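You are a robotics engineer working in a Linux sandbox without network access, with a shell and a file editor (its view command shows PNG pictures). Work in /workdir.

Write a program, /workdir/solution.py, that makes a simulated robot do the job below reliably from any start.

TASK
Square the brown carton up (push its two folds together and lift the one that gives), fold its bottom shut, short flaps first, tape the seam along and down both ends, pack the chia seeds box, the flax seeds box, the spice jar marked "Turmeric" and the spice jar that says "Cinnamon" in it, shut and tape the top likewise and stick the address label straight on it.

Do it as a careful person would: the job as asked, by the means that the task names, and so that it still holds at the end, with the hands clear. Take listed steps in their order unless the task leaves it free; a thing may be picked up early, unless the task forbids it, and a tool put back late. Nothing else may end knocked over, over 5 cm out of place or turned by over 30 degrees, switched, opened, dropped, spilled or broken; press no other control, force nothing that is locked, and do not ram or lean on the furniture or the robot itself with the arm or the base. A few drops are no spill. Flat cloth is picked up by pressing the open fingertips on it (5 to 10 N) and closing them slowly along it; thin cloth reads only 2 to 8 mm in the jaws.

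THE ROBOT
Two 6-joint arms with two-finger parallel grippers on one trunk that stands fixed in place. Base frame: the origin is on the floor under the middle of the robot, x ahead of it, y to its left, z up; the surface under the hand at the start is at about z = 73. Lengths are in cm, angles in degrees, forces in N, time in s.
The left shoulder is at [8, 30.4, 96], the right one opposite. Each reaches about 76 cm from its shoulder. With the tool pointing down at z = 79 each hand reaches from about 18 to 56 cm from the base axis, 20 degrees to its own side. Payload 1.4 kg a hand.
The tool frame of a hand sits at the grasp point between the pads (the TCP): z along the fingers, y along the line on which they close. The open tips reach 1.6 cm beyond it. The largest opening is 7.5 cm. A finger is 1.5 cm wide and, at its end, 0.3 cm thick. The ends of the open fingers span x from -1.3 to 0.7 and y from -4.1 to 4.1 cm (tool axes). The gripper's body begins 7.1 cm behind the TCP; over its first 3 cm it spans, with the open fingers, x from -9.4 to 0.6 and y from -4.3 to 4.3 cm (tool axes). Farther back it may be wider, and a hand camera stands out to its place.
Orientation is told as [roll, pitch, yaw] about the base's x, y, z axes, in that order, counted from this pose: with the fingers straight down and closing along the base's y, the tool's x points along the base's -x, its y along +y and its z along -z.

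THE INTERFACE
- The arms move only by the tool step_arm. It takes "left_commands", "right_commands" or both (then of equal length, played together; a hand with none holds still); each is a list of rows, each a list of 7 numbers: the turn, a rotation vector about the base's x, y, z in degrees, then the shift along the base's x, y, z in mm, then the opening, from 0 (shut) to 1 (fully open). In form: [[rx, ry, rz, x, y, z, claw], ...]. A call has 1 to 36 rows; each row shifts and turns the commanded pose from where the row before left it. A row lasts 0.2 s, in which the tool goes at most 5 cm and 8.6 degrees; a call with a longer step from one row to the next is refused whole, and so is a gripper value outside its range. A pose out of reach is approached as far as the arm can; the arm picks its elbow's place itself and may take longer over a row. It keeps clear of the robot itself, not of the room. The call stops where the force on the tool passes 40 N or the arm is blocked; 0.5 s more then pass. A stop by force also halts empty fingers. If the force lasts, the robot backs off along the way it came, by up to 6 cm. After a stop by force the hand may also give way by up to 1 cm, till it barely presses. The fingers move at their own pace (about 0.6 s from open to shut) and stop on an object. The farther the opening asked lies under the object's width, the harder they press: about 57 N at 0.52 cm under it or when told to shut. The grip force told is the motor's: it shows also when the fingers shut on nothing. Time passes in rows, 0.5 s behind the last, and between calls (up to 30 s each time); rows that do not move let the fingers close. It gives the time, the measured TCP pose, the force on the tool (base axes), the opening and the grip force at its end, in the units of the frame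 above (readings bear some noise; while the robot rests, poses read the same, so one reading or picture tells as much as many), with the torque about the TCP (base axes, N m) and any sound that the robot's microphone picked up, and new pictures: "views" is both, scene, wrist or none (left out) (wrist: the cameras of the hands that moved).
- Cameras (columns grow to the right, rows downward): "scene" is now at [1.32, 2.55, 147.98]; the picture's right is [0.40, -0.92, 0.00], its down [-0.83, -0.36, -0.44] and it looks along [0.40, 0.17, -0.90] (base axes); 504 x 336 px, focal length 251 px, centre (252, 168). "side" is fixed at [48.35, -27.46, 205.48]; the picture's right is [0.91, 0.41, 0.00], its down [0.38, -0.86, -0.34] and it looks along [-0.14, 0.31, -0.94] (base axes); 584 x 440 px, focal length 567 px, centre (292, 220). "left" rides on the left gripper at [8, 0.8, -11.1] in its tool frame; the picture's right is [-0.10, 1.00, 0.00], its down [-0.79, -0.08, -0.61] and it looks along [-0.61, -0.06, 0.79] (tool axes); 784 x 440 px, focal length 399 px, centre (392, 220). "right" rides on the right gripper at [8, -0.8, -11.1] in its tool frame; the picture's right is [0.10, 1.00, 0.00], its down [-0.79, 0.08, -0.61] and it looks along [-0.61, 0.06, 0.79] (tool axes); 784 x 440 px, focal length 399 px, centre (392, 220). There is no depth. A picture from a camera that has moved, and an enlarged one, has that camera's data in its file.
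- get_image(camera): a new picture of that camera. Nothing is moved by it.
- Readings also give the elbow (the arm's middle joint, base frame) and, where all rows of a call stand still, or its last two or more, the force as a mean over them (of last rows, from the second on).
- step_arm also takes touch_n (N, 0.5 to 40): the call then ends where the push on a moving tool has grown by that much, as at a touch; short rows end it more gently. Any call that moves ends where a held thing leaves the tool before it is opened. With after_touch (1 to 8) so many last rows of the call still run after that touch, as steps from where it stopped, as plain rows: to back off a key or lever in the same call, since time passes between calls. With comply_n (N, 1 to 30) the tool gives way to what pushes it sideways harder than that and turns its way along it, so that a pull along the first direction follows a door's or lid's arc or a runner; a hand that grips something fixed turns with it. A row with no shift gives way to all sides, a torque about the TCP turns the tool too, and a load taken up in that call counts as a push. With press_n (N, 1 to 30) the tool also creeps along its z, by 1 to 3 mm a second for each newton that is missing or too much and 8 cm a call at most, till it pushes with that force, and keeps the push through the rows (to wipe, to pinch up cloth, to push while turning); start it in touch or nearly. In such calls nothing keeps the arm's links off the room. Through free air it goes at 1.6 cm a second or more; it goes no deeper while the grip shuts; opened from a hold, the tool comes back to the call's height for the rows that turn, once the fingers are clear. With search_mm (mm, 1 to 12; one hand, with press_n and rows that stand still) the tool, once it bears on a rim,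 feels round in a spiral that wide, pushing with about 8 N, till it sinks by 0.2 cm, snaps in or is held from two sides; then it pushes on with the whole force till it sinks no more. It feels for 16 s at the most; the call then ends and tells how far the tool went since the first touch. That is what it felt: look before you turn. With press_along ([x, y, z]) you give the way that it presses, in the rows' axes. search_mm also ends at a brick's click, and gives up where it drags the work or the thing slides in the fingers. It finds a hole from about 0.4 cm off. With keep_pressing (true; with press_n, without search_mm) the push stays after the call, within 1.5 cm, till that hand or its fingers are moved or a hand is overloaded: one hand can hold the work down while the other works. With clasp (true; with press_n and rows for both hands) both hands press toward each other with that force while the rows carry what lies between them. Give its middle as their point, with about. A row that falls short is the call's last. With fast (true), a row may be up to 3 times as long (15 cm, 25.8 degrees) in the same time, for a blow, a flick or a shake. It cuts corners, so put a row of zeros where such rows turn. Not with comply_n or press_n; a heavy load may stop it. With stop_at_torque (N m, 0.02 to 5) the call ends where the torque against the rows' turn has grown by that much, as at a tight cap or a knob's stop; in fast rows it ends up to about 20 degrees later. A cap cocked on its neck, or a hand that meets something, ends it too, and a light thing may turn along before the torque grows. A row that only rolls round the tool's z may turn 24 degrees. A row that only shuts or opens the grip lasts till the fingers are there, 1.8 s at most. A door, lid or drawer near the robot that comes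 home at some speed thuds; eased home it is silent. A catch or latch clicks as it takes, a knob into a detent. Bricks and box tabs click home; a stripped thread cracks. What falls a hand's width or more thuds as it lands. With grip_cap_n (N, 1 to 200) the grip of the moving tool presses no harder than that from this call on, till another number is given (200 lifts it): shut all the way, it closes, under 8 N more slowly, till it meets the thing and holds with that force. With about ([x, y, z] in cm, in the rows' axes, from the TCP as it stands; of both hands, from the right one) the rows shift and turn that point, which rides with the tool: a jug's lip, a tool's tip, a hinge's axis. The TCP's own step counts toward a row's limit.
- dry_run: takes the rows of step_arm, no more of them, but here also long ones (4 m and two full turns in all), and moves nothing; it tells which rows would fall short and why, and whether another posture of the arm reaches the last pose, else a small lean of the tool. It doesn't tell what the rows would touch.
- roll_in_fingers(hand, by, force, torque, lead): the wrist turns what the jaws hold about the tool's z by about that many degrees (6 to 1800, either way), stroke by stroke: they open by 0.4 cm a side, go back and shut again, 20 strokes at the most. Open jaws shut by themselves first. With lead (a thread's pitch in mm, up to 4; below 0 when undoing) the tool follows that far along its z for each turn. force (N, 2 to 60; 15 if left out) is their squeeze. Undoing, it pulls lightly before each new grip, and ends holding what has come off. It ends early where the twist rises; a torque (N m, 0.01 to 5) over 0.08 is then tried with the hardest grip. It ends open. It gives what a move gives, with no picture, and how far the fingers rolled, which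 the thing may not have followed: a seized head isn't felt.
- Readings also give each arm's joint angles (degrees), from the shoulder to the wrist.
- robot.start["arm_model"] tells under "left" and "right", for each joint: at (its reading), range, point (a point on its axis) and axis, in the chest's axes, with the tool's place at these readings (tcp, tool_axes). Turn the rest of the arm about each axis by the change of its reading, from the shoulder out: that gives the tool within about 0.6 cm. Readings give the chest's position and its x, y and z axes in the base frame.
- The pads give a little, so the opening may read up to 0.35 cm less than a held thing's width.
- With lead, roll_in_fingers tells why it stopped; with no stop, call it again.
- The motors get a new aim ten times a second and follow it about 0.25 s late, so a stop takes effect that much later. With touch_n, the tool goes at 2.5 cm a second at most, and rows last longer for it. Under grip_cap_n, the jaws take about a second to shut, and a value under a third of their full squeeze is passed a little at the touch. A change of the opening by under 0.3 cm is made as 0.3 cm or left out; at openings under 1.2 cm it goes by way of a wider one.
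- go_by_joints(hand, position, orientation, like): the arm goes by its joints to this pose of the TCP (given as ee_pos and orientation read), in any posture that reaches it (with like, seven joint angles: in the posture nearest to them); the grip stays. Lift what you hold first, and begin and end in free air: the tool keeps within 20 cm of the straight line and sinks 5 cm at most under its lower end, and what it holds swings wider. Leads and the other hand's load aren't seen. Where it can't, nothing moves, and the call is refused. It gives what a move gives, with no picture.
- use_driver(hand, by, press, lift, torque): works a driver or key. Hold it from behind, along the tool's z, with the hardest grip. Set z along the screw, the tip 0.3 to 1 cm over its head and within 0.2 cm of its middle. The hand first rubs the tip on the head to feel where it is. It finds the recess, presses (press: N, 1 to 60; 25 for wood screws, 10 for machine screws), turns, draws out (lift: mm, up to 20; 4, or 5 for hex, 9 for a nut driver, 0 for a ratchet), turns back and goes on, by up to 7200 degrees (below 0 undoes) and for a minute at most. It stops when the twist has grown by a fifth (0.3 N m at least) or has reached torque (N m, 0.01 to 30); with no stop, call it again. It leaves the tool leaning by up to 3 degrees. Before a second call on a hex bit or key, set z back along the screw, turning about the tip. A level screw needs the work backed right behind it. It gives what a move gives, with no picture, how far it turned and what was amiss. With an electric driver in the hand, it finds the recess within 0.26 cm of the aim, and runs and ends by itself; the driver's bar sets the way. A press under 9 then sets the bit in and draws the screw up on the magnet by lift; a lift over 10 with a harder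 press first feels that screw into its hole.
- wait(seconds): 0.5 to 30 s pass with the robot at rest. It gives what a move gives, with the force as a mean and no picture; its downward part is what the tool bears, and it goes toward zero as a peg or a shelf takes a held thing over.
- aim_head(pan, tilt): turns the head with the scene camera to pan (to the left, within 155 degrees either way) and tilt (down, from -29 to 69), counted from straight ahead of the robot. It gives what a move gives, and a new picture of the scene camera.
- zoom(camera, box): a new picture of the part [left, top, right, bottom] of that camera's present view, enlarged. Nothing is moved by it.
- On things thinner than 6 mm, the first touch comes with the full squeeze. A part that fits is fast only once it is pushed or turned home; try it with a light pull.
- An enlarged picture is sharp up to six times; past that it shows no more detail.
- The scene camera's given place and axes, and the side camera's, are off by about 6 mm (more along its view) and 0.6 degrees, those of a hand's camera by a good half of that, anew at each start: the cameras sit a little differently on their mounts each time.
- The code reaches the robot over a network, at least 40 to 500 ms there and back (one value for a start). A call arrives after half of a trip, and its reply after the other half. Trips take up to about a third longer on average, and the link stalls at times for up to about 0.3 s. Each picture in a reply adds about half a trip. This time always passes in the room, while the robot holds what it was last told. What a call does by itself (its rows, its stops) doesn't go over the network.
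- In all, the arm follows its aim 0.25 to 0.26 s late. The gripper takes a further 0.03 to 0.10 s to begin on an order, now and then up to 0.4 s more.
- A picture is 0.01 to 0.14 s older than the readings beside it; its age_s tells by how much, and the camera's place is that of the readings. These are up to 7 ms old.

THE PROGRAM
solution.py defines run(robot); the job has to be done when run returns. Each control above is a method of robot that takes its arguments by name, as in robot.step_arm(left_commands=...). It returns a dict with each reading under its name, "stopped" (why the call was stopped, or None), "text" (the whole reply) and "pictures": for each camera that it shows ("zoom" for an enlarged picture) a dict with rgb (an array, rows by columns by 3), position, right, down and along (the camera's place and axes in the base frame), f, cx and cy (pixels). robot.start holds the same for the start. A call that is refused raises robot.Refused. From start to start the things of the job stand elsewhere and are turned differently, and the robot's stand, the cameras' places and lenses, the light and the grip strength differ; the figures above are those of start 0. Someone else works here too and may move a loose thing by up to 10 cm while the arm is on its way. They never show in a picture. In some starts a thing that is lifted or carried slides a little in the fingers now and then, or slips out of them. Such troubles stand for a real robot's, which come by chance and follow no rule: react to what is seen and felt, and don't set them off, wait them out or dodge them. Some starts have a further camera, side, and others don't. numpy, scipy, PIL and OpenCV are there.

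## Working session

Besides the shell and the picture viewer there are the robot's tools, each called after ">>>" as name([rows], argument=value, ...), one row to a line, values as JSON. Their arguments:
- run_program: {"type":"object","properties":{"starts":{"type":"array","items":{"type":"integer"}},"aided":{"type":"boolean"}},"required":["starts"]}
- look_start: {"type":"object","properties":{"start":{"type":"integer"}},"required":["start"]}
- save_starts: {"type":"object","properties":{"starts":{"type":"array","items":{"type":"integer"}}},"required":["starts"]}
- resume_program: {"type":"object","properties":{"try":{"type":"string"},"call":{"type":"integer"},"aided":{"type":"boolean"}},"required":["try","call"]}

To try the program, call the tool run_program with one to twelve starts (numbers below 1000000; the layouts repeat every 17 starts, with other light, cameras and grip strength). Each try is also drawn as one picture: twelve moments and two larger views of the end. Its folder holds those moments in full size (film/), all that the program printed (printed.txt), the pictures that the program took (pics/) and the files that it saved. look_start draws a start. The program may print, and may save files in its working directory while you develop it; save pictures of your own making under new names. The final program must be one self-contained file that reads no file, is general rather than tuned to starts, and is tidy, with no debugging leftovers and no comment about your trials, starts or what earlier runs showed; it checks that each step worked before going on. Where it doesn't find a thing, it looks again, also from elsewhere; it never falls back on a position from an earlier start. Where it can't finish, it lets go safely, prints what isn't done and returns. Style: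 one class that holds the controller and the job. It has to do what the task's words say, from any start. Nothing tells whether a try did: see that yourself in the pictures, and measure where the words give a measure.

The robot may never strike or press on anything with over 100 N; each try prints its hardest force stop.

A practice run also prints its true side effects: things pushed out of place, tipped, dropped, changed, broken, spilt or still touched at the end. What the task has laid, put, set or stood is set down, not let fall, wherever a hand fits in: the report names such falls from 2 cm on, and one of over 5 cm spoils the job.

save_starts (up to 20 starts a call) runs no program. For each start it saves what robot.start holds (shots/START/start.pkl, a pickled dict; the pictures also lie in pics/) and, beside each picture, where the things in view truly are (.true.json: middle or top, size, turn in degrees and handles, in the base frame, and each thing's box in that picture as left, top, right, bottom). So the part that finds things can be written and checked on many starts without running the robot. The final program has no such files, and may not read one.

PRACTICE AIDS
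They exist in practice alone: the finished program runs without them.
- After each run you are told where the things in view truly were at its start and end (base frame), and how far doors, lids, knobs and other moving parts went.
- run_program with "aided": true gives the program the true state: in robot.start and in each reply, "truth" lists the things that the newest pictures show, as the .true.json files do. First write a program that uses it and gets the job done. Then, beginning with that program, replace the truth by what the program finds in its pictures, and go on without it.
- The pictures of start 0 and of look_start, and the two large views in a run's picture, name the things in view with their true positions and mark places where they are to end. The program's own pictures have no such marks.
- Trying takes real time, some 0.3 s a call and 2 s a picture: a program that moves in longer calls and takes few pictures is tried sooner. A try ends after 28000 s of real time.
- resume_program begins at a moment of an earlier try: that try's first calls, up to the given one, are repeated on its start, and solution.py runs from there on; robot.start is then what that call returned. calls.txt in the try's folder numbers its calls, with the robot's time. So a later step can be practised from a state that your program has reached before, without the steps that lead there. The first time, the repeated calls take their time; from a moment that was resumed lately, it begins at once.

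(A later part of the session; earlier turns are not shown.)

```bash
cd /workdir && sed -n '56,150p' runs/087_start87/log.txt | sed 's/  */ /g' | cut -c1-330; cat src/h_carry.py
```

```text
[291] 05tapebott t=754 real=1274 cpu=64
 confirm carton 0.29 724
 overlap 0.90433383
 m q=1.20 at [ 53. -15.7 79.8] yaw -84.5 skew 90 up [ 0. 0. 0. -0.] [302] C=[42.4, -16.4, 84.4] yaw -84.0 tilt 90 backB=90 frontB=90 leftB=90 rightB=90 rightW=90
 SEARCH q=1.22 at [ 48.9 -16.3 84.3] yaw -84.6 skew 90 up [90. 90. 90. 90.] [309] C=[42.4, -16.4, 84.4] yaw -84.0 tilt 90 rightW=90
 confirm carton 0.27 716
 overlap 0.9278113
 m q=0.76 at [ 46. -17.1 84.3] yaw -55.7 skew 90 up [90. 90. 90. 90.] [317] C=[42.3, -18.8, 84.4] yaw -71.0 tilt 90 rightW=90
 SEARCH q=1.23 at [ 48.3 -17.3 84.3] yaw -72.0 skew 90 up [90. 90. 90. 90.] [322] C=[42.3, -18.8, 84.4] yaw -71.0 tilt 90 rightW=90
 confirm carton 0.28 693
 overlap 0.93841076
 m q=0.78 at [ 46.1 -17.3 84.3] yaw -55.7 skew 91 up [90. 90. 90. 90.] [330] C=[42.3, -19.1, 84.4] yaw -70.0 tilt 90
 SEARCH q=1.23 at [ 48.4 -17.5 84.3] yaw -70.8 skew 90 up [90. 90. 90. 90.] [335] C=[42.3, -19.1, 84.4] yaw -70.0 tilt 90
 confirm carton 0.27 679
 overlap 0.9394476
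 m q=0.81 at [ 46.5 -17.7 84.3] yaw -56.7 skew 91 up [90. 90. 90. 90.] [343] C=[42.4, -19.5, 84.4] yaw -70.0 tilt 90
 SEARCH q=1.22 at [ 48.4 -17.7 84.3] yaw -69.9 skew 90 up [90. 90. 90. 90.] [348] C=[42.4, -19.5, 84.4] yaw -70.0 tilt 90
 confirm carton 0.27 684
 overlap 0.9395557
 m q=0.90 at [ 49.1 -17.7 84.3] yaw -57.6 skew 89 up [90. 90. 90. 90.] [356] C=[42.2, -19.7, 84.4] yaw -68.0 tilt 90 frontB=90 rightB=90
 SEARCH q=1.23 at [ 48.2 -17.8 84.3] yaw -68.6 skew 90 up [90. 90. 90. 90.] [361] C=[42.2, -19.7, 84.4] yaw -68.0 tilt 90 frontB=90 rightB=90
 confirm carton 0.26 678
 overlap 0.9393183
 m q=1.20 at [ 47.9 -17.8 84.3] yaw -64.6 skew 89 up [90. 90. 90. 90.] [369] C=[42.2, -20.0, 84.4] yaw -66.0 tilt 90 frontB=90
[369] in ['lay_over', 'place_carton']
 TROUBLE could not bring the carton to its place
 SEARCH q=1.22 at [ 48.1 -17.9 84.3] yaw -66.7 skew 90 up [90. 90. 90. 90.] [383] C=[42.2, -20.0, 84.4] yaw -66.0 tilt 90 frontB=90
 confirm carton 0.28 685
 overlap 0.93770564
 m q=1.20 at [ 48.3 -18.5 84.3] yaw -64.2 skew 89 up [90. 90. 90. 90.] [391] C=[42.7, -20.7, 84.4] yaw -65.0 tilt 90 frontB=90 rightB=90
 confirm carton 0.27 701
 overlap 0.9302739
 m q=1.19 at [ 48.4 -18.3 84.3] yaw -61.4 skew 89 up [90. 90. 90. 90.] [399] C=[42.9, -20.8, 84.4] yaw -63.0 tilt 90 frontB=90
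 confirm carton 0.27 673
 overlap 0.9246759
 m q=1.19 at [ 48.3 -18.4 84.3] yaw -60.7 skew 89 up [90. 90. 90. 90.] [407] C=[42.9, -21.0, 84.4] yaw -62.0 tilt 90 frontB=90
 confirm carton 0.27 702
 overlap 0.92573637
 m q=1.20 at [ 48.2 -18.3 84.3] yaw -59.5 skew 90 up [90. 90. 90. 90.] [415] C=[42.9, -21.1, 84.4] yaw -61.0 tilt 90 frontB=90
 confirm carton 0.27 714
 overlap 0.9259823
 m q=1.21 at [ 48.3 -18.1 84.3] yaw -58.6 skew 90 up [90. 90. 90. 90.] [423] C=[42.8, -21.0, 84.4] yaw -59.0 tilt 90 frontB=90
[423] in ['lay_over', 'place_carton']
 TROUBLE could not bring the carton to its place
 SEARCH q=1.22 at [ 48.2 -18. 84.3] yaw -58.5 skew 90 up [90. 90. 90. 90.] [437] C=[42.8, -21.0, 84.4] yaw -59.0 tilt 90 frontB=90
 confirm carton 0.28 674
 overlap 0.9250707
 m q=1.21 at [ 48.4 -18.2 84.3] yaw -58.1 skew 90 up [90. 90. 90. 90.] [445] C=[43.0, -21.2, 84.4] yaw -58.0 tilt 90 frontB=90
 confirm carton 0.27 674
 overlap 0.9271779
 m q=1.22 at [ 48.2 -18.4 84.3] yaw -56.4 skew 90 up [90. 90. 90. 90.] [453] C=[42.9, -21.6, 84.4] yaw -56.0 tilt 90 frontB=90
 confirm carton 0.29 739
 overlap 0.9004583
 m q=1.32 at [ 49.7 -16.3 79.8] yaw -88.1 skew 90 up [ 0. 0. -0. 0.] [463] C=[50.1, -15.9, 86.5] yaw -88.0 tilt 180 frontB=90 leftB=90 rightB=90 rightW=90
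[463] 06tipover t=1239 real=1766 cpu=133
 confirm carton 0.40 583
 overlap 0.94498223
 m q=1.22 at [ 34.6 -10.9 78.2] yaw -100.0 skew 91 up [ 5. -2. -1. 1.] [477] C=[41.7, -11.6, 78.0] yaw -100.0 tilt 90 backB=90 backT=6 frontB=90 rightB=90 rightW=90
[477] 07stanupri t=1273 real=1800 cpu=136
 chia seeds box False left 1.00 [-0. -0. -1.] [25. 4. 73.]
 check [-0.26 -0.11 -1.35] 0.41 104.88
 width 3.52 [-0.1 0.1 -0.08]
 down [ 0.02 -0.01 -0.17]
 chia seeds box 1 left 0.62 [-0.57 -0. -0.82] [ 36.42 -14.48 73.7 ]
 check [ 0.14 0.03 -3.38] 0.53 91.96
 width 3.52 [ 0.01 -0.05 -0.07]
 down [ 0.02 -0.04 -0.03]
 m q=1.18 at [ 34.7 -10.9 78.2] yaw -100.1 skew 91 up [ 6. -2. 1. -1.] [515] C=[41.7, -11.6, 78.0] yaw -100.0 tilt 90 rightW=90
 packed [3.7 2.26] -5.04 0.45
[516] 08packchiaseedbox t=1355 real=1886 cpu=140
 flax seeds box True left 0.70 [-0.5 -0. -0.87] [37.59 -8.22 73.7 ]
 check [-0.12 -0.08 -0.49] 0.43 98.96
 width 3.52 [0.03 0.11 0.11]
 down [ 0.08 -0.06 0.06]
 m q=1.11 at [ 34.7 -10.9 78.2] yaw -99.9 skew 91 up [ 6. -2. 1. -1.] [537] C=[41.7, -11.6, 78.0] yaw -100.0 tilt 90 rightW=90
 packed [-3.06 2.33] -0.58 0.60
[538] 09packflaxseedbox t=1398 real=1934 cpu=143
 turmeric jar True right 0.32 [-0.09 -0. -1. ] [ 30.86 -13.34 73.7 ]
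 check [0.28 0.03 0.01] 0.44 206.36
 width 3.84 [ 0.04 -0.21 -0.12]
 down [ 0.21 0.14 -0.03]
 m q=1.10 at [ 34.7 -10.9 78.2] yaw -100.0 skew 91 up [ 6. -2. 1. -1.] [560] C=[41.7, -11.6, 78.0] yaw -100.0 tilt 90 rightW=90
[560] 10packturmjar t=1446 real=1989 cpu=146
 cinnamon jar True left 0.32 [-0.09 -0. -1. ] [31.94 -7.12 73.7 ]
 check [-0.08 -0.02 0.04] 0.41 250.99
 width 3.84 [-0.25 0.04 -0.17]
 down [ 0.07 -0.35 -0.15]
 m q=1.10 at [ 34.1 -11.7 78.2] yaw -101.2 skew 91 up [ 6. -2. -0. -3.] [581] C=[41.1, -12.6, 78.0] yaw -101.0 tilt 90 rightW=90
[581] 11packcinnjar t=1487 real=2037 cpu=148
 confirm carton 0.30 855
 overlap 0.818509
[588] STOP ["left joints allow a turn about the tool's z of: [60.0, -170.0]", "right joints allow a turn about the tool's z of: [190.0, -50.0]", 'stops so far: 1, the hardest at 41 N', 'stopped in row 20 (right hand): the force on the tool passed its limit at 41 N (the readings are from after the stop); the commanded pose is now
 left now [41.6, 35.7, 0.0, 77.7, 56.6, 67.2, -49.8] F [2.5, -0.8, 1.6]
 right now [5.0, 6.3, 0.0, 126.9, 43.0, 56.9, -63.5] F [1.9, -1.9, -0.2]
[590] in ['shut_short_flaps', 'fold_short_flaps', 'follow', 'send', 'send']

    # ------------------------------------------------------------ moving the carton between two fingertips

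    def carry_carton(self, frames, axle):
        """Tilts the carton through poses with a fingertip on each end wall; axle is their middle in the carton's frame.

        The hands turn along for most of the way; for the rest the carton swings about the fingertips.
        """
        frames = np.concatenate([frames[:1], frames[:1], frames, frames[-1:], frames[-1:]])
        gaps = np.r_[3.5, 2.2, np.full(len(frames) - 4, .25), 2.2, 3.5]
        lifts = np.r_[4, np.zeros(len(frames) - 2), 4]
        panels = moving_panels([dict(self.carton, frame=frame) for frame in frames])
        obstacles = self.obstacles(['carton']) + list(panels.values())
        yaws = np.unwrap(yaw_of(frames), period=360)
        tilts = np.degrees(np.arccos(frames[:, 2, 2].clip(0, 1)))
        lean, swing, roll, lag, turned = grid([30, 42, 54, 66], [15, 35, 55, 75], np.arange(0, 360, 30), [0, .4], [90, 75, 60, 45])
        ways, other = {}, ()
        for hand, side in SIDE.items():
            points = axle - np.outer(side * (LENGTH / 2 + BOARD + gaps), X)
            tips = (frames[:, :3, :3] @ points[..., None])[..., 0] + frames[:, :3, 3] + np.outer(lifts, Z)
            grips = tool(np.outer(side * sin(lean), X) - np.outer(cos(lean), Z), -Y, np.zeros(3)) @ turn(Z, roll)
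            headings = turn(Z, yaws - np.outer(lag, yaws - yaws[-1])) @ turn(X, swing[:, None] - np.minimum(tilts, turned[:, None]))
            cost = abs(lean - 45) / 50 + abs(swing - 45) / 150 + lag / 2 + np.interp(turned, (45, 60, 90), (.8, .2, 0))
            ways[hand] = self.choose('take hold of the carton', hand, shift(tips) @ headings @ grips[:, None],
                                     obstacles, cost, opening=0, tips=6, other=other)
            other = self.along(hand, ways[hand], 0)
        for hand, way in ways.items():
            self.travel(hand, way[0], 0, hold=0)
        self.confirm_carton()
        pushes = {hand: [pushing(place, 6 * SIDE[hand] * frame[:3, 0]) for place, frame in zip(way[2:-2], frames[2:-2])]
                  for hand, way in ways.items()}
        self.follow({hand: way[1:3] for hand, way in ways.items()}, step=.8)
        self.follow({hand: way[:1] for hand, way in pushes.items()}, hold=2)
        self.follow(pushes, step=1, hold=2)
        self.follow({hand: way[-3:] for hand, way in ways.items()}, step=1)

    def tumble_carton(self, x, y):
        """Tips the standing carton a quarter turn away from the robot and sets it down at a place."""
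        start = self.carton['frame']
        level = turn(Z, wrap(-90 - yaw_of(start))) @ start
        tilts, lifts = [0, 12, 24, 36, 48, 60, 70, 80, 90], [.8, 1, 1, 1, 1, .6, 0, -.3, -.3]
        middles = np.interp(tilts, (0, 60, 90), (min(start[0, 3], x), x - 2.5, x))
        frames = [shift(lift * Z) @ resting(self.carton, turn(Y, tilt) @ level, middle, y)
                  for tilt, lift, middle in zip(tilts, lifts, middles)]
        self.carry_carton(np.array([start, shift(.8 * Z) @ start, *frames]), -2.5 * Y)
        self.carton = tipped(dict(self.carton, frame=level), x, y)

    # ------------------------------------------------------------ holding the carton by a flap

    def flap_grips(self, hand, wall, states, gap, aside=0., brush=0.):
        """Rows of poses that take an upper flap between the fingers, go with it through states and leave it.

        The hand comes in so far aside of the flap's first place, and may brush other flaps by so much.
        Returns the rows, their rating and where they grip.
        """
        half = (WIDTH if wall % 2 else LENGTH) / 2
        place, depth, lean, side = grid(np.linspace(2 - half, half - 2, 9), [3.7, 4.5, 5.2], np.arange(-75, 76, 7.5), [1, -1])
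        along = np.outer(sin(lean), X) - np.outer(cos(lean), Z)
        middle = np.column_stack([place, np.full(len(place), -BOARD / 2), depth])
        grips = tool(along, np.cross(np.outer(side, Y), along), middle + TIP * along)
        flap = box(np.eye(4), (-half, -BOARD, -HEIGHT), (half, 0, FLAP))
        free = (box_distance(apply(grips, HAND_BALLS[:, :3]), flap) - HAND_BALLS[:, 3]).min(1) > .4
        backs = np.arange(3, 14, .5)
        drawn = apply(grips[:, None] @ shift(-backs[:, None] * Z), FINGER_BALLS[:, :2] @ np.array([X, Z]))
        back = backs[((box_distance(drawn, flap) - FINGER_BALLS[:, 2]).min(-1) < 1).sum(1).clip(0, len(backs) - 1)]
        states = [states[0], states[0], *states, states[-1], states[-1]]
        flaps = np.array([flap_frame(state, wall, state['upper'][wall]) for state in states])
        flaps[:2] = flaps[:2] @ shift(aside * Y)
        ways = flaps @ grips[free, None]
        ways[:, [0, -1]] = ways[:, [0, -1]] @ shift(-back[free, None, None] * Z)
        panels = [panel for name, panel in moving_panels(states).items() if name != ('upper', wall)]
        openings = np.r_[gap, gap, np.full(len(states) - 4, BOARD), 2, 2]
        rating = self.rate(hand, ways, self.obstacles(['carton']), opening=openings, tips=4)
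        hopeful = rating > -.2
        rating[hopeful] = np.minimum(rating[hopeful], self.rate(hand, ways[hopeful], panels, opening=openings, tips=4, other=()) + brush)
        return ways, rating, place[free], depth[free], lean[free]

    def take_flap(self, hand, way, gap):
        self.travel(hand, way[0], gap, hold=0)
        self.confirm_carton()
        self.move(hand, way[1], step=1.2)
        self.move(hand, way[2], opening=0, step=.3, hold=5, grip_cap_n=25)
        if not .08 < self.width(hand) < .7:
            self.leave_flap(hand, way[1::-1], gap)
            raise Trouble('did not get hold of the flap')

    def leave_flap(self, hand, way, gap=2.):
        self.move(hand, way[-2], step=1, hold=0)
        self.grip(hand, gap, hold=2)
        self.move(hand, way[-1], step=1.5, hold=0)

    def carton_grips(self, hand, wall, states):
        """Ways to hold the carton by a long flap through states, their rating and cost, and the opening to come in with.

        The flap of a lying carton is bent up a little, as the wrist cannot come in level.
        """
        gap = 3.4 if lying(self.carton) else 2.6
        for bend in (10, 15, 20) if lying(self.carton) else (0,):
            bent = [dict(state, upper=state['upper'] - bend * (abs(state['frame'][2, 2]) < .1) * np.eye(4)[wall])
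                    for state in states]
            ways, rating, along, depth, _ = self.flap_grips(hand, wall, bent, gap, 4.5 * sin(bend))
            if rating.max() > .3:
                break
        return ways, rating, abs(along) / 20 + depth / 5, gap

    def stand_up(self, x, y, yaw):
        """Lifts the lying carton by its uppermost near flap and stands it on its far end."""
        start = self.carton['frame']
        twist = wrap(yaw - yaw_of(start))
        share = np.linspace(0, 1, 10)[1:]
        middles = start[:2, 3] + np.outer(share**2, (x, y) - start[:2, 3])
        frames = [shift(1.5 * Z) @ resting(self.carton, turn(Z, twist * t**2) @ turn(start[:3, 0], -90 * t) @ start, *middle)
                  for t, middle in zip(share, middles)]
        states = [dict(self.carton, frame=frame) for frame in (start, *frames, shift(-1.7 * Z) @ frames[-1])]
        ways, rating, cost, gap = self.carton_grips('left', uppermost(self.carton), states)
        way = ways[self.best('stand the carton up', rating, cost, lambda k: {'left': ways[k]})]
        self.take_flap('left', way, gap)
        self.move('left', *way[3:-2], step=1.5, hold=2)
        self.carton = dict(self.carton, frame=shift(.2 * Z) @ states[-1]['frame'])
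        self.leave_flap('left', way)

    def lead_carton(self, offset, twist):
        """Leads the standing carton by one of its long flaps through as much of a shift and a turn as a hand can."""
        holds = []
        for share in 1, .6, .35:
            states = [moved(self.carton, t * np.r_[offset, 0], t * twist) for t in np.linspace(0, share, 6)]
            for hand, wall in itertools.product(SIDE, (NEAR, FAR)):
                grips = self.carton_grips(hand, wall, states)
                holds.append((min(grips[1].max(), .6) + share / 3, hand, states[-1], grips))
            if max(hold[0] for hold in holds) > .6:
                break
        _, hand, last, (ways, rating, cost, gap) = max(holds, key=lambda hold: hold[0])
        way = ways[self.best('move the carton', rating, cost, lambda k: {hand: ways[k]})]
        self.take_flap(hand, way, gap)
        self.move(hand, *shift(.3 * Z) @ way[3:-2], step=1, hold=2)
        self.carton = last
        self.leave_flap(hand, way)

    def free_place(self, x, y, yaw):
        """The place nearest to a wished one at which the carton stands clear of the trays and the table's edge."""
        u, v = grid(np.linspace(-1, 1, 7), np.linspace(-1, 1, 7))
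        rim = np.column_stack([u * (LENGTH / 2 + BOARD), v * (WIDTH / 2 + BOARD), 0 * u])
        places = np.column_stack(grid(x + np.arange(-4, 12, .5), y + np.arange(-14, 10, .5), [yaw]))
        room = np.minimum(self.floor_room(places, rim), apply(standing(*places.T), rim)[..., 0].min(1) - self.table_edge)
        return places[np.argmin(np.linalg.norm(places[:, :2] - (x, y), axis=1) + 20 * np.maximum(2.2 - room, 0))]

    def place_carton(self, x, y, yaw):
        """Brings the standing carton to a place; once it is shut, it need not be as close."""
        shut = self.carton['upper'].min() > 78
        for attempt in range(5):
            start = self.carton['frame']
            offset, twist = (x, y) - start[:2, 3], wrap(yaw - yaw_of(start), 180)
            slack = 1.5 + .3 * attempt + .8 * shut
            if np.linalg.norm(offset) < 1.2 * slack and abs(twist) < 3.5 * slack:
                self.face_carton(yaw)
                return
            if shut:
                self.drag_carton(np.r_[start[:2, 3], yaw_of(start)] + np.linspace(0, np.r_[offset, twist], 9))
            else:
                self.lead_carton(offset, twist)
            self.check_carton(flaps=8 * (self.carton['upper'] > 10) * (not shut))
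        raise Trouble('could not bring the carton to its place')

    def face_carton(self, yaw):
        """Names the standing carton's walls so that its yaw is near the given one."""
        carton = self.carton
        if abs(wrap(yaw_of(carton['frame']) - yaw)) > 90:
            self.carton = dict(moved(carton, yaw=180), upper=np.roll(carton['upper'], 2), lower=np.roll(carton['lower'], 2))
```

```bash
cd /workdir && cat tools/restore.py | head -40; sed -n '/^def arm_balls/,/^def /p' src/a_geometry.py; grep -n "BALLS" src/a_geometry.py | head; sed -n '147,185p' runs/087_start87/log.txt | grep -v "^   confirm\|overlap" | sed 's/\["left joints.*stopped in/ stopped in/' | cut -c1-200; sed -n '/^class\|^[A-Z_]* *=/p' src/a_geometry.py | cut -c1-200
```

```text
import sys; sys.argv=['x']
exec(open('tools/mock3.py').read().split("if __name__")[0])
def restore(run,call):
    b=Mock(0); d=fetch(glob.glob(f'/workdir/runs/{run}/st_{call:04d}*')[0]); d.pop('reading'); d.pop('head'); b.__dict__.update(d)
    b.robot.P={h:(b.told[h][:3,3],b.told[h][:3,:3]) for h in SIDE}; b.reading=b.robot.rep(); return b
if __name__=='__main__':
  for run,call in (('082_start65',224),('082_start56',242),('082_start56',524),('082_start57',261),('082_start60',344),('082_start60',611)):
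    b=restore(run,call)
    place, lean, heading, roll = grid([-6, -2, 2, 6], [30, 45, 58], [-90, -65, -40, -15, 10], [0, 45, -45, 90, -90, 180])
    old=b.best
    def best(what,rating,cost=0,ways_of=None):
        if what=='steady the carton':
            merit=np.where(rating>.2,rating-cost,-9)
            print(run,call,b.carton['frame'][:3,3].round(1),round(yaw_of(b.carton['frame'])),(rating>.2).sum(),[(int(place[k]),int(lean[k]),int(heading[k]),int(roll[k]),round(float(rating[k]),2)) for k in np.argsort(-merit)[:6]])
        return old(what,rating,cost,None)
    b.best=best
    b.fetch_gun(); b.tape_seam()
def arm_balls(hand, angles, opening, load):
    """Centres and radii of balls that fill an arm: fingertips first, then hand, load and links."""
    frame, points, axes = forward(hand, angles)
    local, sizes = hand_balls(opening, load)
    shoulder, elbow, wrist, swivel = (points[..., k, :] for k in (1, 2, 3, 4))
    crook = elbow + unit(np.cross(wrist - elbow, axes[..., 1, :]) + .245 * (wrist - elbow)) * 5
    links = [swivel, swivel + 5 * SIDE[hand] * axes[..., 4, :]]
    links += [wrist + (crook - wrist) * t for t in (0, .2, .4, .6, .8, 1)]
    links += [elbow + (shoulder - elbow) * t for t in (0, .25, .5, .75, 1)]
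    return np.concatenate([apply(frame, local), np.stack(links, -2)], -2), np.r_[sizes, LINK_RADII]


def widened(radii):
30:FINGER_BALLS = np.array([
34:HAND_BALLS = np.array(
201:    balls = np.vstack([[(x, side * r, z, r) for x, z, r in FINGER_BALLS for side in (1, -1)], HAND_BALLS, load])
202:    sides = np.r_[[.5, -.5] * len(FINGER_BALLS), np.zeros(len(HAND_BALLS) + len(load))]
[588] STOP  stopped in row 20 (right hand): the force on the tool passed its limit at 41 N (the readings are from after the stop); the commanded pose is now the measured one']
   left now [41.6, 35.7, 0.0, 77.7, 56.6, 67.2, -49.8] F [2.5, -0.8, 1.6]
   right now [5.0, 6.3, 0.0, 126.9, 43.0, 56.9, -63.5] F [1.9, -1.9, -0.2]
[590] in ['shut_short_flaps', 'fold_short_flaps', 'follow', 'send', 'send']
   TROUBLE an arm was stopped: stopped in row 20 (right hand): the force on the tool passed its limit at 41 N (the readings are from after the stop); the commanded pose is now the measured one
  SEARCH q=1.11 at [ 34.  -11.7  78.2] yaw -101.7 skew 90 up [ 6. -1.  2. -1.] [606]  C=[41.0, -12.7, 78.0] yaw -102.0 tilt 90 rightW=90
[611] STOP  stopped in row 24 (right hand): the force on the tool passed its limit at 43 N (the readings are from after the stop); the commanded pose is now the measured one']
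   left now [41.0, 34.7, 0.0, 79.2, 55.6, 67.2, -50.1] F [0.4, 0.3, 0.4]
   right now [1.5, 10.3, 0.0, 131.9, 42.5, 76.2, 107.7] F [-0.7, -1.2, 1.2]
[613] in ['shut_short_flaps', 'fold_short_flaps', 'follow', 'send', 'send']
   TROUBLE an arm was stopped: stopped in row 24 (right hand): the force on the tool passed its limit at 43 N (the readings are from after the stop); the commanded pose is now the measured one
  SEARCH q=1.12 at [ 33.9 -11.3  78.2] yaw -101.5 skew 90 up [ 7. -0.  1. -1.] [629]  C=[41.0, -12.3, 78.0] yaw -102.0 tilt 90 rightW=90
[634] STOP  stopped in row 24 (right hand): the force on the tool passed its limit at 44 N (the readings are from after the stop); the commanded pose is now the measured one']
   left now [40.8, 34.3, 0.0, 79.8, 55.3, 67.1, -50.5] F [-0.4, 0.9, 1.1]
   right now [2.2, 10.5, 0.0, 131.7, 42.7, 75.8, 107.9] F [-0.1, -0.7, 1.8]
[636] in ['shut_short_flaps', 'fold_short_flaps', 'follow', 'send', 'send']
   TROUBLE an arm was stopped: stopped in row 24 (right hand): the force on the tool passed its limit at 44 N (the readings are from after the stop); the commanded pose is now the measured one
  SEARCH q=1.12 at [ 33.9 -11.   78.2] yaw -102.3 skew 90 up [ 7. -1. -2.  2.] [652]  C=[41.1, -12.1, 78.0] yaw -102.0 tilt 90 rightW=90
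[657] STOP  stopped in row 19 (right hand): the force on the tool passed its limit at 42 N (the readings are from after the stop); the commanded pose is now the measured one']
   left now [40.4, 34.6, 0.0, 79.3, 56.6, 66.4, -52.6] F [1.4, 0.0, 0.5]
   right now [6.2, 3.9, 0.0, 129.0, 40.2, 57.3, -58.8] F [0.0, -1.1, 0.5]
[659] in ['shut_short_flaps', 'fold_short_flaps', 'follow', 'send', 'send']
   TROUBLE an arm was stopped: stopped in row 19 (right hand): the force on the tool passed its limit at 42 N (the readings are from after the stop); the commanded pose is now the measured one
  SEARCH q=1.13 at [ 34.  -10.9  78.2] yaw -102.2 skew 90 up [ 7. -1.  1.  2.] [675]  C=[41.1, -12.0, 78.0] yaw -102.0 tilt 90 rightW=90
[680] STOP  stopped in row 19 (right hand): the force on the tool passed its limit at 43 N (the readings are from after the stop); the commanded pose is now the measured one']
   left now [40.2, 34.6, 0.0, 79.3, 56.5, 66.1, -53.4] F [-0.8, -0.8, 1.4]
   right now [7.5, -0.8, 0.0, 134.1, 39.4, 56.7, -86.4] F [-0.4, -0.1, 0.6]
[682] in ['shut_short_flaps', 'fold_short_flaps', 'follow', 'send', 'send']
   TROUBLE an arm was stopped: stopped in row 19 (right hand): the force on the tool passed its limit at 43 N (the readings are from after the stop); the commanded pose is now the measured one
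Gave up: an arm was stopped: stopped in row 19 (right hand): the force on the tool passed its limit at 43 N (the readings are from after the stop); the commanded pose is now the measured one. Not done
SIDE = {'left': 1, 'right': -1}
OTHER = {'left': 'right', 'right': 'left'}
TABLE = 73.0
LOWER = np.array([-148., -88, 2, -88, 2, -118])
UPPER = np.array([173., 118, 175, 88, 178, 118])
STIFFNESS = np.array([80., 80, 80, 10, 10, 10]) * 100 * math.pi / 180  # N cm per degree
DOWN = np.diag([-1., 1, -1])
FULL_OPENING = 7.5
TIP = 1.6  # from the TCP to the fingers' ends
FINGER_BALLS = np.array([
HAND_BALLS = np.array(
LINK_RADII = np.array([3.6, 4, 4.2, 4.2, 4.2, 4.2, 4.4, 4.8, 5.5, 4.6, 4.6, 4.8, 6.5])
LINK_MARGINS = np.array([0, 1, 1.2, 1.2, 1, 1.5, 2.8, 2.4, 2, .5, 0, 0, 0])
class Trouble(Exception):
```

```bash
cd /workdir && cat src/g_open.py | sed -n '1,110p'; cat runs/087_start87/printed.txt | tail -30 | cut -c1-300
```

```text
    # ------------------------------------------------------------ squaring the carton up

    def floor_room(self, places, points):
        """How far points of something flat stay from trays and card, at each of its places (x, y, yaw)."""
        points = apply(standing(*np.moveaxis(places, -1, 0), TABLE + .5), points)
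        return np.min([box_distance(points, (frame, half + 99 * Z)).min(-1)
                       for frame, half in self.solids['trays'] + self.solids['card']], 0)

    def align_carton(self):
        """Brings the lying carton to where the arms can work on it, with the flaps of its free end towards the robot."""
        flat, soft = self.carton['skew'] < 9, self.carton['lower'].min() < 80
        if soft and self.carton['skew'] > 50:
            self.tow_carton()
            return
        half = (LENGTH + WIDTH * abs(cos(self.carton['skew']))) / 2
        u, v = grid(np.linspace(-1, 1, 11), np.linspace(-1, 1, 9))
        rim = np.column_stack([u * half, v * (HEIGHT / 2 + FLAP), 0 * u])[np.maximum(abs(u), abs(v)) == 1]
        fingers = np.array([(half + 2, side * 4.2, 0) for side in (1, -1)])

        def awkwardness(places):
            x, y, yaw = places.T
            beyond = 2 * np.maximum(abs(x - 49) - 2.7, 0) + np.maximum(abs(wrap(yaw + 95)) - 10, 0) + np.maximum(abs(y + 17) - 15, 0)
            room = self.floor_room(places, np.vstack([rim, fingers]))
            return beyond + (abs(x - 48) / 2 + abs(y + 19) / 8 + abs(wrap(yaw + 95)) / 6 + np.interp(room, (-9, .2, 1.5), (30, 1, 0))
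                             + 2 * np.maximum(self.table_edge + 12.8 - x, 0)) * (1 if flat else .1)

        places = np.column_stack(grid(np.arange(44, 55, 1.), np.arange(-32, -5, .5), np.arange(-103, -84, 4.)))
        goal = places[awkwardness(places).argmin()]
        for attempt in range(6):
            frame = self.carton['frame']
            here = np.r_[apply(frame, carton_middle(self.carton))[:2], goal[2] + wrap(yaw_of(frame) - goal[2])]
            if np.diff(awkwardness(np.array([goal, here]))) < 1.8 + .5 * attempt:
                return
            share = np.linspace(0, 1, 13)[:, None]
            bends = np.column_stack(grid(np.arange(-6, 7, 1.5), np.arange(-6, 7, 1.5), [-20, 0, 20]))[:, None]
            ways = here + (goal - here) * share + bends * np.sin(np.pi * share)**.5
            room = np.minimum(self.floor_room(ways[:, 1:-1], rim), 1.5).mean(1)
            way = ways[np.argmax(room - np.linalg.norm(bends[:, 0] * (1, 1, .2), axis=1) / 40)]
            self.drag_carton(way[:max(2, np.cumprod(abs(way[:, 2] - here[2]) < 70).sum())])
            self.park()
            if flat:
                self.find_flat_carton(self.overview())
            else:
                self.check_carton(skew=8 * soft)
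        raise Trouble('could not lay the carton straight')

    def slide_carton(self, ways, force):
        """Presses fingertips on the carton at the second pose of their ways and takes it along to the last but one."""
        for hand, way in ways.items():
            self.travel(hand, way[0], 0, hold=0)
        self.confirm_carton()
        pushes = {}
        for hand, way in ways.items():
            heading = np.gradient(way[1:-1, :3, 3], axis=0)
            heading /= np.linalg.norm(heading, axis=1, keepdims=True) + .1
            pushes[hand] = [way[1], pushing(way[1], -force * Z),
                            *(pushing(frame, force * (.3 * ahead - Z)) for frame, ahead in zip(way[2:-1], heading[1:])),
                            pushing(way[-2], -force * Z), way[-2], way[-1]]
        self.follow(pushes, step=1.3)

    def drag_carton(self, places):
        """Slides the flat or shut carton's middle through places (x, y, yaw) under a fingertip of each hand."""
        top = max(corners(solid)[:, 2].max() for solid in carton_solids(self.carton)[::3])
        level, spread, force = (TABLE + 2 * BOARD, 9.5, 5) if self.carton['skew'] <= 50 else (top, 5.3, 4)
        places = np.concatenate([places[:1], places, places[-1:]])
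        frames = standing(*(places - (0, 0, places[[0, -1], 2].mean())).T, level)
        roll, lean, slant = grid(np.arange(0, 360, 45), [15, 30], [0, .25, .5, .9])
        ways, other = {}, ()
        for hand, side in SIDE.items():
            tips = apply(frames, spread * side * Y)
            tips[[0, -1], 2] = top + 4
            grips = tool(np.column_stack([slant, -side * sin(lean), -cos(lean)]), X, np.zeros(3)) @ turn(Z, roll)
            ways[hand] = self.choose('drag the carton', hand, shift(tips) @ grips[:, None], self.obstacles(['carton', 'table']),
                                     (lean - 15) / 40 + slant, opening=0, other=other)
            other = self.along(hand, ways[hand], 0)
        self.slide_carton(ways, force)
        change = places[-1] - places[0]
        self.carton = moved(self.carton, change * (1, 1, 0), change[2])

    def tow_carton(self):
        """Pulls the open tube into reach by its lowest flap, as it would shear under a push from above.

        It trails the fingertips, so a pull to the side also turns it.
        """
        for _ in range(3):
            (x, y), yaw = self.carton['frame'][:2, 3], yaw_of(self.carton['frame'])
            if 44.7 < x < 52.7 and -27 < y < -2 and -104 < yaw < -79:
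                return
            aside = np.clip(np.clip(wrap(yaw + 90), -8, 8), -22 - y, -3 - y)
            offsets = np.outer([0, 0, .25, .5, .75, 1, 1], (1.3 * (49 - x), aside, 0))
            spots = apply(self.carton['frame'], (0, -WIDTH / 2, HEIGHT / 2 + FLAP - 1.3)) + offsets
            spots[[0, -1]] += 2.5 * (Z - X)
            panels = moving_panels([moved(self.carton, offset) for offset in offsets])
            around = self.obstacles(['carton', 'table']) + [panel for (_, wall), panel in panels.items() if wall != NEAR]
            ways, cost = self.pin_poses(spots, [40, 36, 32, 27])
            self.slide_carton({'left': self.choose('tow the carton', 'left', ways, around, cost, opening=0)}, 3.5)
            self.carton = moved(self.carton, .65 * offsets[-1], -aside)
            self.check_carton(skew=8)

    def fold_tip(self, carton, angle):
        """Where fingertips touch the lying carton's right wall, just under its upper fold, at a skew."""
        below = np.interp(angle, (36, 110), (.25, 1.5))
        return apply(carton['frame'], (LENGTH / 2 + .8 + WIDTH * cos(angle), WIDTH * (sin(angle) - .5) - BOARD - below, 0))

    def pin_poses(self, tips, leans):
        """Rows of poses in which the left fingertips come down on the lying carton's lowest flap from the robot's side."""
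        e, up, near = self.carton['frame'][:3, :3].T
        slant, lean = grid([-.2, -.05, .1, .25, .4], leans)
        along = np.outer(slant, e) - np.outer(sin(lean), near) - np.outer(cos(lean), up)
   TROUBLE could not bring the carton to its place
   TROUBLE an arm was stopped: stopped in row 20 (right hand): the force on the tool passe
   TROUBLE an arm was stopped: stopped in row 24 (right hand): the force on the tool passe
   TROUBLE an arm was stopped: stopped in row 24 (right hand): the force on the tool passe
Gave up: an arm was stopped: stopped in row 19 (right hand): the force on the tool passed 
```

```bash
cd /workdir && ./build dev/all.py && cat > /tmp/a.py <<'E'
exec(open('tools/restore.py').read().split("if __name__=='__main__':\n  for")[0])
b=restore('087_start87',581)
print({k:[(s[0][:3,3].round(1).tolist(),s[1].round(1).tolist()) for s in v] for k,v in b.solids.items() if k in('robot','tape gun','trays')})
old=b.follow
def follow(ways,**o):
    if len(ways)==2:
        for h,w in ways.items():
            F=np.array([with_wrench(x)[0] for x in w]); a=b.solve(h,F)[0]
            c,r=b.balls(h,a,0)
            print(h)
            for i in range(len(F)):
                d=min((float((box_distance(c[i,:-2],s)-r[:-2]).min()),int((box_distance(c[i,:-2],s)-r[:-2]).argmin()),k) for k,v in b.solids.items() for s in v if k!='table')
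                g=np.linalg.norm(c[i,:-9,None]-c[i,-4:],axis=-1)-r[:-9,None]-r[-4:]
                print('  ',a[i].round(),F[i][:3,3].round(1),F[i][:3,2].round(2),np.round(d[0],1),d[1:],len(r),'self',g.min().round(1),np.unravel_index(g.argmin(),g.shape),'wrist',c[i,-11].round(1),'swivel',c[i,-13].round(1))
    return old(ways,**o)
b.follow=follow
b.fold_short_flaps(102)
for q in ([5.0, 6.3, 126.9, 43.0, 56.9, -63.5],[1.5, 10.3, 131.9, 42.5, 76.2, 107.7],[7.5, -0.8, 134.1, 39.4, 56.7, -86.4]):
    f,p,ax=forward('right',np.array(q)); print(f[:3,3].round(1),f[:3,2].round(2),p.round(1).tolist())
E
python3 /tmp/a.py; sed -n '28,45p;195,225p' src/a_geometry.py
```

```text
{'robot': [([-6.4, 0.0, 84.8], [23.6, 43.0, 4.8]), ([-7.0, 0.0, 116.5], [7.0, 5.0, 28.5]), ([-3.5, 0.0, 149.5], [10.5, 11.0, 10.5])], 'trays': [([36.1, 22.3, 73.4], [12.0, 17.5, 0.4]), ([37.3, -46.2, 73.4], [12.0, 17.5, 0.4])], 'tape gun': [([40.9, -46.5, 76.4], [5.4, 5.5, 2.9]), ([30.4, -53.3, 76.4], [6.8, 1.0, 1.4]), ([49.7, -47.4, 76.4], [3.6, 3.2, 2.9])]}
left
   [ 35.  32.  88.  50.  54. -61.] [36.7  1.1 88.3] [-0.2  -0.54 -0.82] 13.1 (60, 'robot') 63 self 14.5 (np.int64(53), np.int64(0)) wrist [ 38.6   7.  111.6] swivel [ 39.7   6.5 104.3]
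right
   [ -7.   8. 126.  51.  45. -85.] [ 31.7 -24.7  88.1] [ 0.03  0.71 -0.7 ] 10.2 (49, 'robot') 63 self 10.5 (np.int64(53), np.int64(0)) wrist [ 32.7 -33.6 110.2] swivel [ 32.2 -33.5 102.8]
left
   [ 37.  33.  85.  51.  55. -57.] [36.3 -1.  89.2] [-0.2  -0.54 -0.82] 13.0 (60, 'robot') 63 self 14.9 (np.int64(53), np.int64(0)) wrist [ 38.    5.1 112.5] swivel [ 39.3   4.4 105.2]
   [ 38.  34.  83.  51.  55. -56.] [36.1 -2.1 89.2] [-0.2  -0.54 -0.82] 12.9 (60, 'robot') 63 self 15.0 (np.int64(53), np.int64(0)) wrist [ 37.8   4.1 112.5] swivel [ 39.2   3.3 105.3]
   [ 40.  35.  82.  50.  55. -54.] [35.9 -3.2 89.1] [-0.2  -0.54 -0.82] 12.8 (60, 'robot') 63 self 15.1 (np.int64(53), np.int64(0)) wrist [ 37.5   3.2 112.4] swivel [ 39.    2.2 105.2]
   [ 41.  36.  81.  49.  56. -53.] [35.8 -4.2 88.8] [-0.2  -0.54 -0.82] 12.6 (60, 'robot') 63 self 15.2 (np.int64(53), np.int64(0)) wrist [ 37.3   2.3 112. ] swivel [ 38.8   1.2 104.8]
   [ 42.  38.  80.  48.  56. -52.] [35.6 -5.1 88.2] [-0.2  -0.54 -0.82] 12.5 (60, 'robot') 63 self 15.3 (np.int64(53), np.int64(0)) wrist [ 37.    1.4 111.4] swivel [ 38.6   0.3 104.3]
   [ 43.  39.  80.  47.  56. -51.] [35.4 -5.9 87.5] [-0.2  -0.54 -0.82] 12.3 (60, 'robot') 63 self 15.3 (np.int64(53), np.int64(0)) wrist [ 36.9   0.7 110.7] swivel [ 38.4  -0.5 103.5]
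   [ 44.  40.  80.  45.  56. -50.] [35.3 -6.5 86.6] [-0.2  -0.54 -0.82] 12.1 (60, 'robot') 63 self 15.3 (np.int64(53), np.int64(0)) wrist [ 36.7   0.1 109.8] swivel [ 38.3  -1.1 102.7]
   [ 44.  41.  81.  43.  56. -49.] [35.2 -7.  85.6] [-0.2  -0.54 -0.82] 12.0 (60, 'robot') 63 self 15.3 (np.int64(53), np.int64(0)) wrist [ 36.6  -0.3 108.8] swivel [ 38.2  -1.6 101.7]
   [ 44.  42.  81.  41.  56. -49.] [35.2 -7.2 84.6] [-0.2  -0.54 -0.82] 11.8 (60, 'robot') 63 self 15.2 (np.int64(53), np.int64(0)) wrist [ 36.6  -0.5 107.7] swivel [ 38.2  -1.8 100.6]
   [ 44.  43.  83.  39.  56. -49.] [35.2 -7.2 83.5] [-0.2  -0.54 -0.82] 11.7 (60, 'robot') 63 self 15.1 (np.int64(53), np.int64(0)) wrist [ 36.6  -0.5 106.6] swivel [38.2 -1.8 99.5]
right
   [ -2.   6. 126.  49.  45. -78.] [ 32.1 -22.6  89. ] [ 0.03  0.71 -0.7 ] 10.7 (49, 'robot') 63 self 10.5 (np.int64(53), np.int64(0)) wrist [ 32.6 -31.4 111.1] swivel [ 32.6 -31.4 103.7]
   [  0.   6. 126.  47.  45. -75.] [ 32.3 -21.5  89.1] [ 0.03  0.71 -0.7 ] 10.9 (49, 'robot') 63 self 10.5 (np.int64(53), np.int64(0)) wrist [ 32.5 -30.4 111.2] swivel [ 32.8 -30.4 103.8]
   [  2.   6. 126.  44.  45. -72.] [ 32.5 -20.5  88.9] [ 0.03  0.71 -0.7 ] 11.1 (49, 'robot') 63 self 10.4 (np.int64(53), np.int64(0)) wrist [ 32.4 -29.3 111.1] swivel [ 33.  -29.3 103.7]
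   [  4.   6. 127.  41.  45. -69.] [ 32.7 -19.5  88.6] [ 0.03  0.71 -0.7 ] 11.3 (49, 'robot') 63 self 10.4 (np.int64(53), np.int64(0)) wrist [ 32.3 -28.3 110.7] swivel [ 33.2 -28.3 103.3]
   [  6.   7. 127.  38.  45. -66.] [ 32.9 -18.5  88. ] [ 0.03  0.71 -0.7 ] 11.4 (49, 'robot') 63 self 10.3 (np.int64(53), np.int64(0)) wrist [ 32.2 -27.5 110.1] swivel [ 33.4 -27.4 102.8]
   [  8.   8. 128.  34.  45. -64.] [ 33.  -17.8  87.3] [ 0.03  0.71 -0.7 ] 11.5 (49, 'robot') 63 self 10.2 (np.int64(53), np.int64(0)) wrist [ 32.2 -26.7 109.4] swivel [ 33.5 -26.6 102.1]
   [  9.   9. 129.  31.  46. -62.] [ 33.2 -17.1  86.4] [ 0.03  0.71 -0.7 ] 11.6 (49, 'robot') 63 self 10.1 (np.int64(53), np.int64(0)) wrist [ 32.2 -26.2 108.4] swivel [ 33.6 -25.9 101.2]
   [ 10.  11. 130.  28.  46. -61.] [ 33.2 -16.7  85.4] [ 0.03  0.71 -0.7 ] 11.7 (49, 'robot') 63 self 10.0 (np.int64(53), np.int64(0)) wrist [ 32.2 -25.7 107.4] swivel [ 33.7 -25.5 100.2]
   [ 10.  13. 131.  24.  46. -61.] [ 33.3 -16.4  84.4] [ 0.03  0.71 -0.7 ] 11.4 (49, 'trays') 63 self 9.9 (np.int64(53), np.int64(0)) wrist [ 32.1 -25.5 106.4] swivel [ 33.8 -25.3  99.2]
   [ 10.  14. 132.  22.  46. -61.] [ 33.3 -16.4  83.3] [ 0.03  0.71 -0.7 ] 10.3 (49, 'trays') 63 self 9.7 (np.int64(53), np.int64(0)) wrist [ 32.1 -25.5 105.3] swivel [ 33.8 -25.2  98.1]
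left
   [ 44.  42.  81.  42.  56. -49.] [35.2 -7.1 84.9] [-0.2  -0.54 -0.82] 11.8 (60, 'robot') 63 self 15.2 (np.int64(53), np.int64(0)) wrist [ 36.6  -0.4 108.1] swivel [ 38.2  -1.7 101. ]
   [ 44.  40.  80.  44.  56. -50.] [35.3 -6.7 86.3] [-0.2  -0.54 -0.82] 12.1 (60, 'robot') 63 self 15.3 (np.int64(53), np.int64(0)) wrist [ 36.7  -0.  109.4] swivel [ 38.3  -1.3 102.3]
   [ 43.  39.  80.  47.  56. -51.] [35.4 -5.9 87.4] [-0.2  -0.54 -0.82] 12.3 (60, 'robot') 63 self 15.3 (np.int64(53), np.int64(0)) wrist [ 36.9   0.7 110.6] swivel [ 38.4  -0.5 103.5]
   [ 43.  37.  67.  62.  56. -51.] [35.4 -5.9 94.4] [-0.2  -0.54 -0.82] 12.6 (60, 'robot') 63 self 16.3 (np.int64(53), np.int64(0)) wrist [ 36.9   0.6 117.6] swivel [ 38.4  -0.5 110.5]
right
   [ 10.  12. 131.  25.  46. -61.] [ 33.3 -16.5  84.7] [ 0.03  0.71 -0.7 ] 11.7 (49, 'trays') 63 self 9.9 (np.int64(53), np.int64(0)) wrist [ 32.1 -25.6 106.7] swivel [ 33.7 -25.3  99.5]
   [  9.  10. 130.  30.  46. -62.] [ 33.2 -16.9  86.1] [ 0.03  0.71 -0.7 ] 11.6 (49, 'robot') 63 self 10.1 (np.int64(53), np.int64(0)) wrist [ 32.2 -26.  108.1] swivel [ 33.7 -25.8 100.8]
   [  8.   8. 128.  34.  45. -64.] [ 33.  -17.7  87.3] [ 0.03  0.71 -0.7 ] 11.5 (49, 'robot') 63 self 10.2 (np.int64(53), np.int64(0)) wrist [ 32.2 -26.7 109.3] swivel [ 33.5 -26.5 102. ]
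   [  8.   2. 118.  51.  45. -64.] [ 33.  -17.7  94.3] [ 0.03  0.71 -0.7 ] 13.3 (49, 'robot') 63 self 11.4 (np.int64(53), np.int64(0)) wrist [ 32.2 -26.7 116.3] swivel [ 33.5 -26.5 109. ]
[ 31.9 -21.9  86.3] [ 0.01  0.55 -0.84] [[6.0, -30.0, 96.0], [8.0, -29.8, 96.0], [10.9, -29.6, 122.2], [32.8, -27.7, 109.8], [33.3, -27.6, 102.5], [33.3, -27.6, 102.5]]
[ 31.7 -21.3  83.7] [-0.09  0.24 -0.97] [[6.0, -30.0, 96.0], [8.0, -29.9, 96.0], [12.7, -29.8, 122.0], [32.5, -29.3, 106.3], [31.9, -29.3, 98.9], [31.9, -29.3, 98.9]]
[ 31.4 -21.2  86.4] [ 0.03  0.56 -0.83] [[6.0, -30.0, 96.0], [8.0, -29.7, 96.0], [7.6, -29.8, 122.4], [29.4, -26.9, 110.0], [30.3, -26.8, 102.6], [30.3, -26.8, 102.6]]

# Balls that fill a finger (x, z, radius; the tip first) and the rest of a hand (x, y, z, radius).
FINGER_BALLS = np.array([
    (-.55, 1.45, .15), (.45, 1.45, .15), (-1.6, .3, .3), (.3, .3, .35), (-2.6, -.9, .45), (.1, -.9, .5),
    (-3.7, -2.1, .6), (-.2, -2.3, .8), (-4.9, -3.4, .8), (-.7, -4.2, 1.3), (-6.6, -5.1, 1.), (-.8, -5.8, 1.4),
    (-8.4, -6.2, 1.1), (-3.4, -4.8, 1.4), (-5.3, -5.7, 1.4)])
HAND_BALLS = np.array(
    [(x, y, -7.4, 1.3) for x in (-8.1, -5.6, -3.2, -.7) for y in (-3, 0, 3)]
    + [(-4.4, 0, -11, 3.), (-4.4, 0, -14, 3.), (-8, 0, -10, 1.6)]
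    + [(x, 0, -12.3, .6) for x in (0, 2, 4, 6)] + [(8.6, 0, -12, 1.9)])
# The radii of the balls along an arm from wrist to shoulder, and how much more room the controller keeps between arms.
LINK_RADII = np.array([3.6, 4, 4.2, 4.2, 4.2, 4.2, 4.4, 4.8, 5.5, 4.6, 4.6, 4.8, 6.5])
LINK_MARGINS = np.array([0, 1, 1.2, 1.2, 1, 1.5, 2.8, 2.4, 2, .5, 0, 0, 0])


class Trouble(Exception):
    """A step did not work out."""

    lever = (borne * (.144, .096, .07, .085))[..., None] * (centres[..., None, :, :] - points[..., None, :])
    return (axes * np.cross(lever.sum(-2), -Z)).sum(-1)


def hand_balls(opening, load=np.zeros((0, 4))):
    """Centres, in the tool's frame, and radii of balls that fill a hand and its load, the fingertips first."""
    balls = np.vstack([[(x, side * r, z, r) for x, z, r in FINGER_BALLS for side in (1, -1)], HAND_BALLS, load])
    sides = np.r_[[.5, -.5] * len(FINGER_BALLS), np.zeros(len(HAND_BALLS) + len(load))]
    return balls[:, :3] + np.multiply.outer(opening, np.outer(sides, Y)), balls[:, 3]


def arm_balls(hand, angles, opening, load):
    """Centres and radii of balls that fill an arm: fingertips first, then hand, load and links."""
    frame, points, axes = forward(hand, angles)
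    local, sizes = hand_balls(opening, load)
    shoulder, elbow, wrist, swivel = (points[..., k, :] for k in (1, 2, 3, 4))
    crook = elbow + unit(np.cross(wrist - elbow, axes[..., 1, :]) + .245 * (wrist - elbow)) * 5
    links = [swivel, swivel + 5 * SIDE[hand] * axes[..., 4, :]]
    links += [wrist + (crook - wrist) * t for t in (0, .2, .4, .6, .8, 1)]
    links += [elbow + (shoulder - elbow) * t for t in (0, .25, .5, .75, 1)]
    return np.concatenate([apply(frame, local), np.stack(links, -2)], -2), np.r_[sizes, LINK_RADII]


def widened(radii):
    return np.r_[radii[:-len(LINK_RADII)], LINK_RADII + LINK_MARGINS]


def box(frame, low, high):
    """A box as (pose of its centre, half sizes)."""
    low, high = np.asarray(low, float), np.asarray(high, float)
    return frame @ shift((low + high) / 2), abs(high - low) / 2
```

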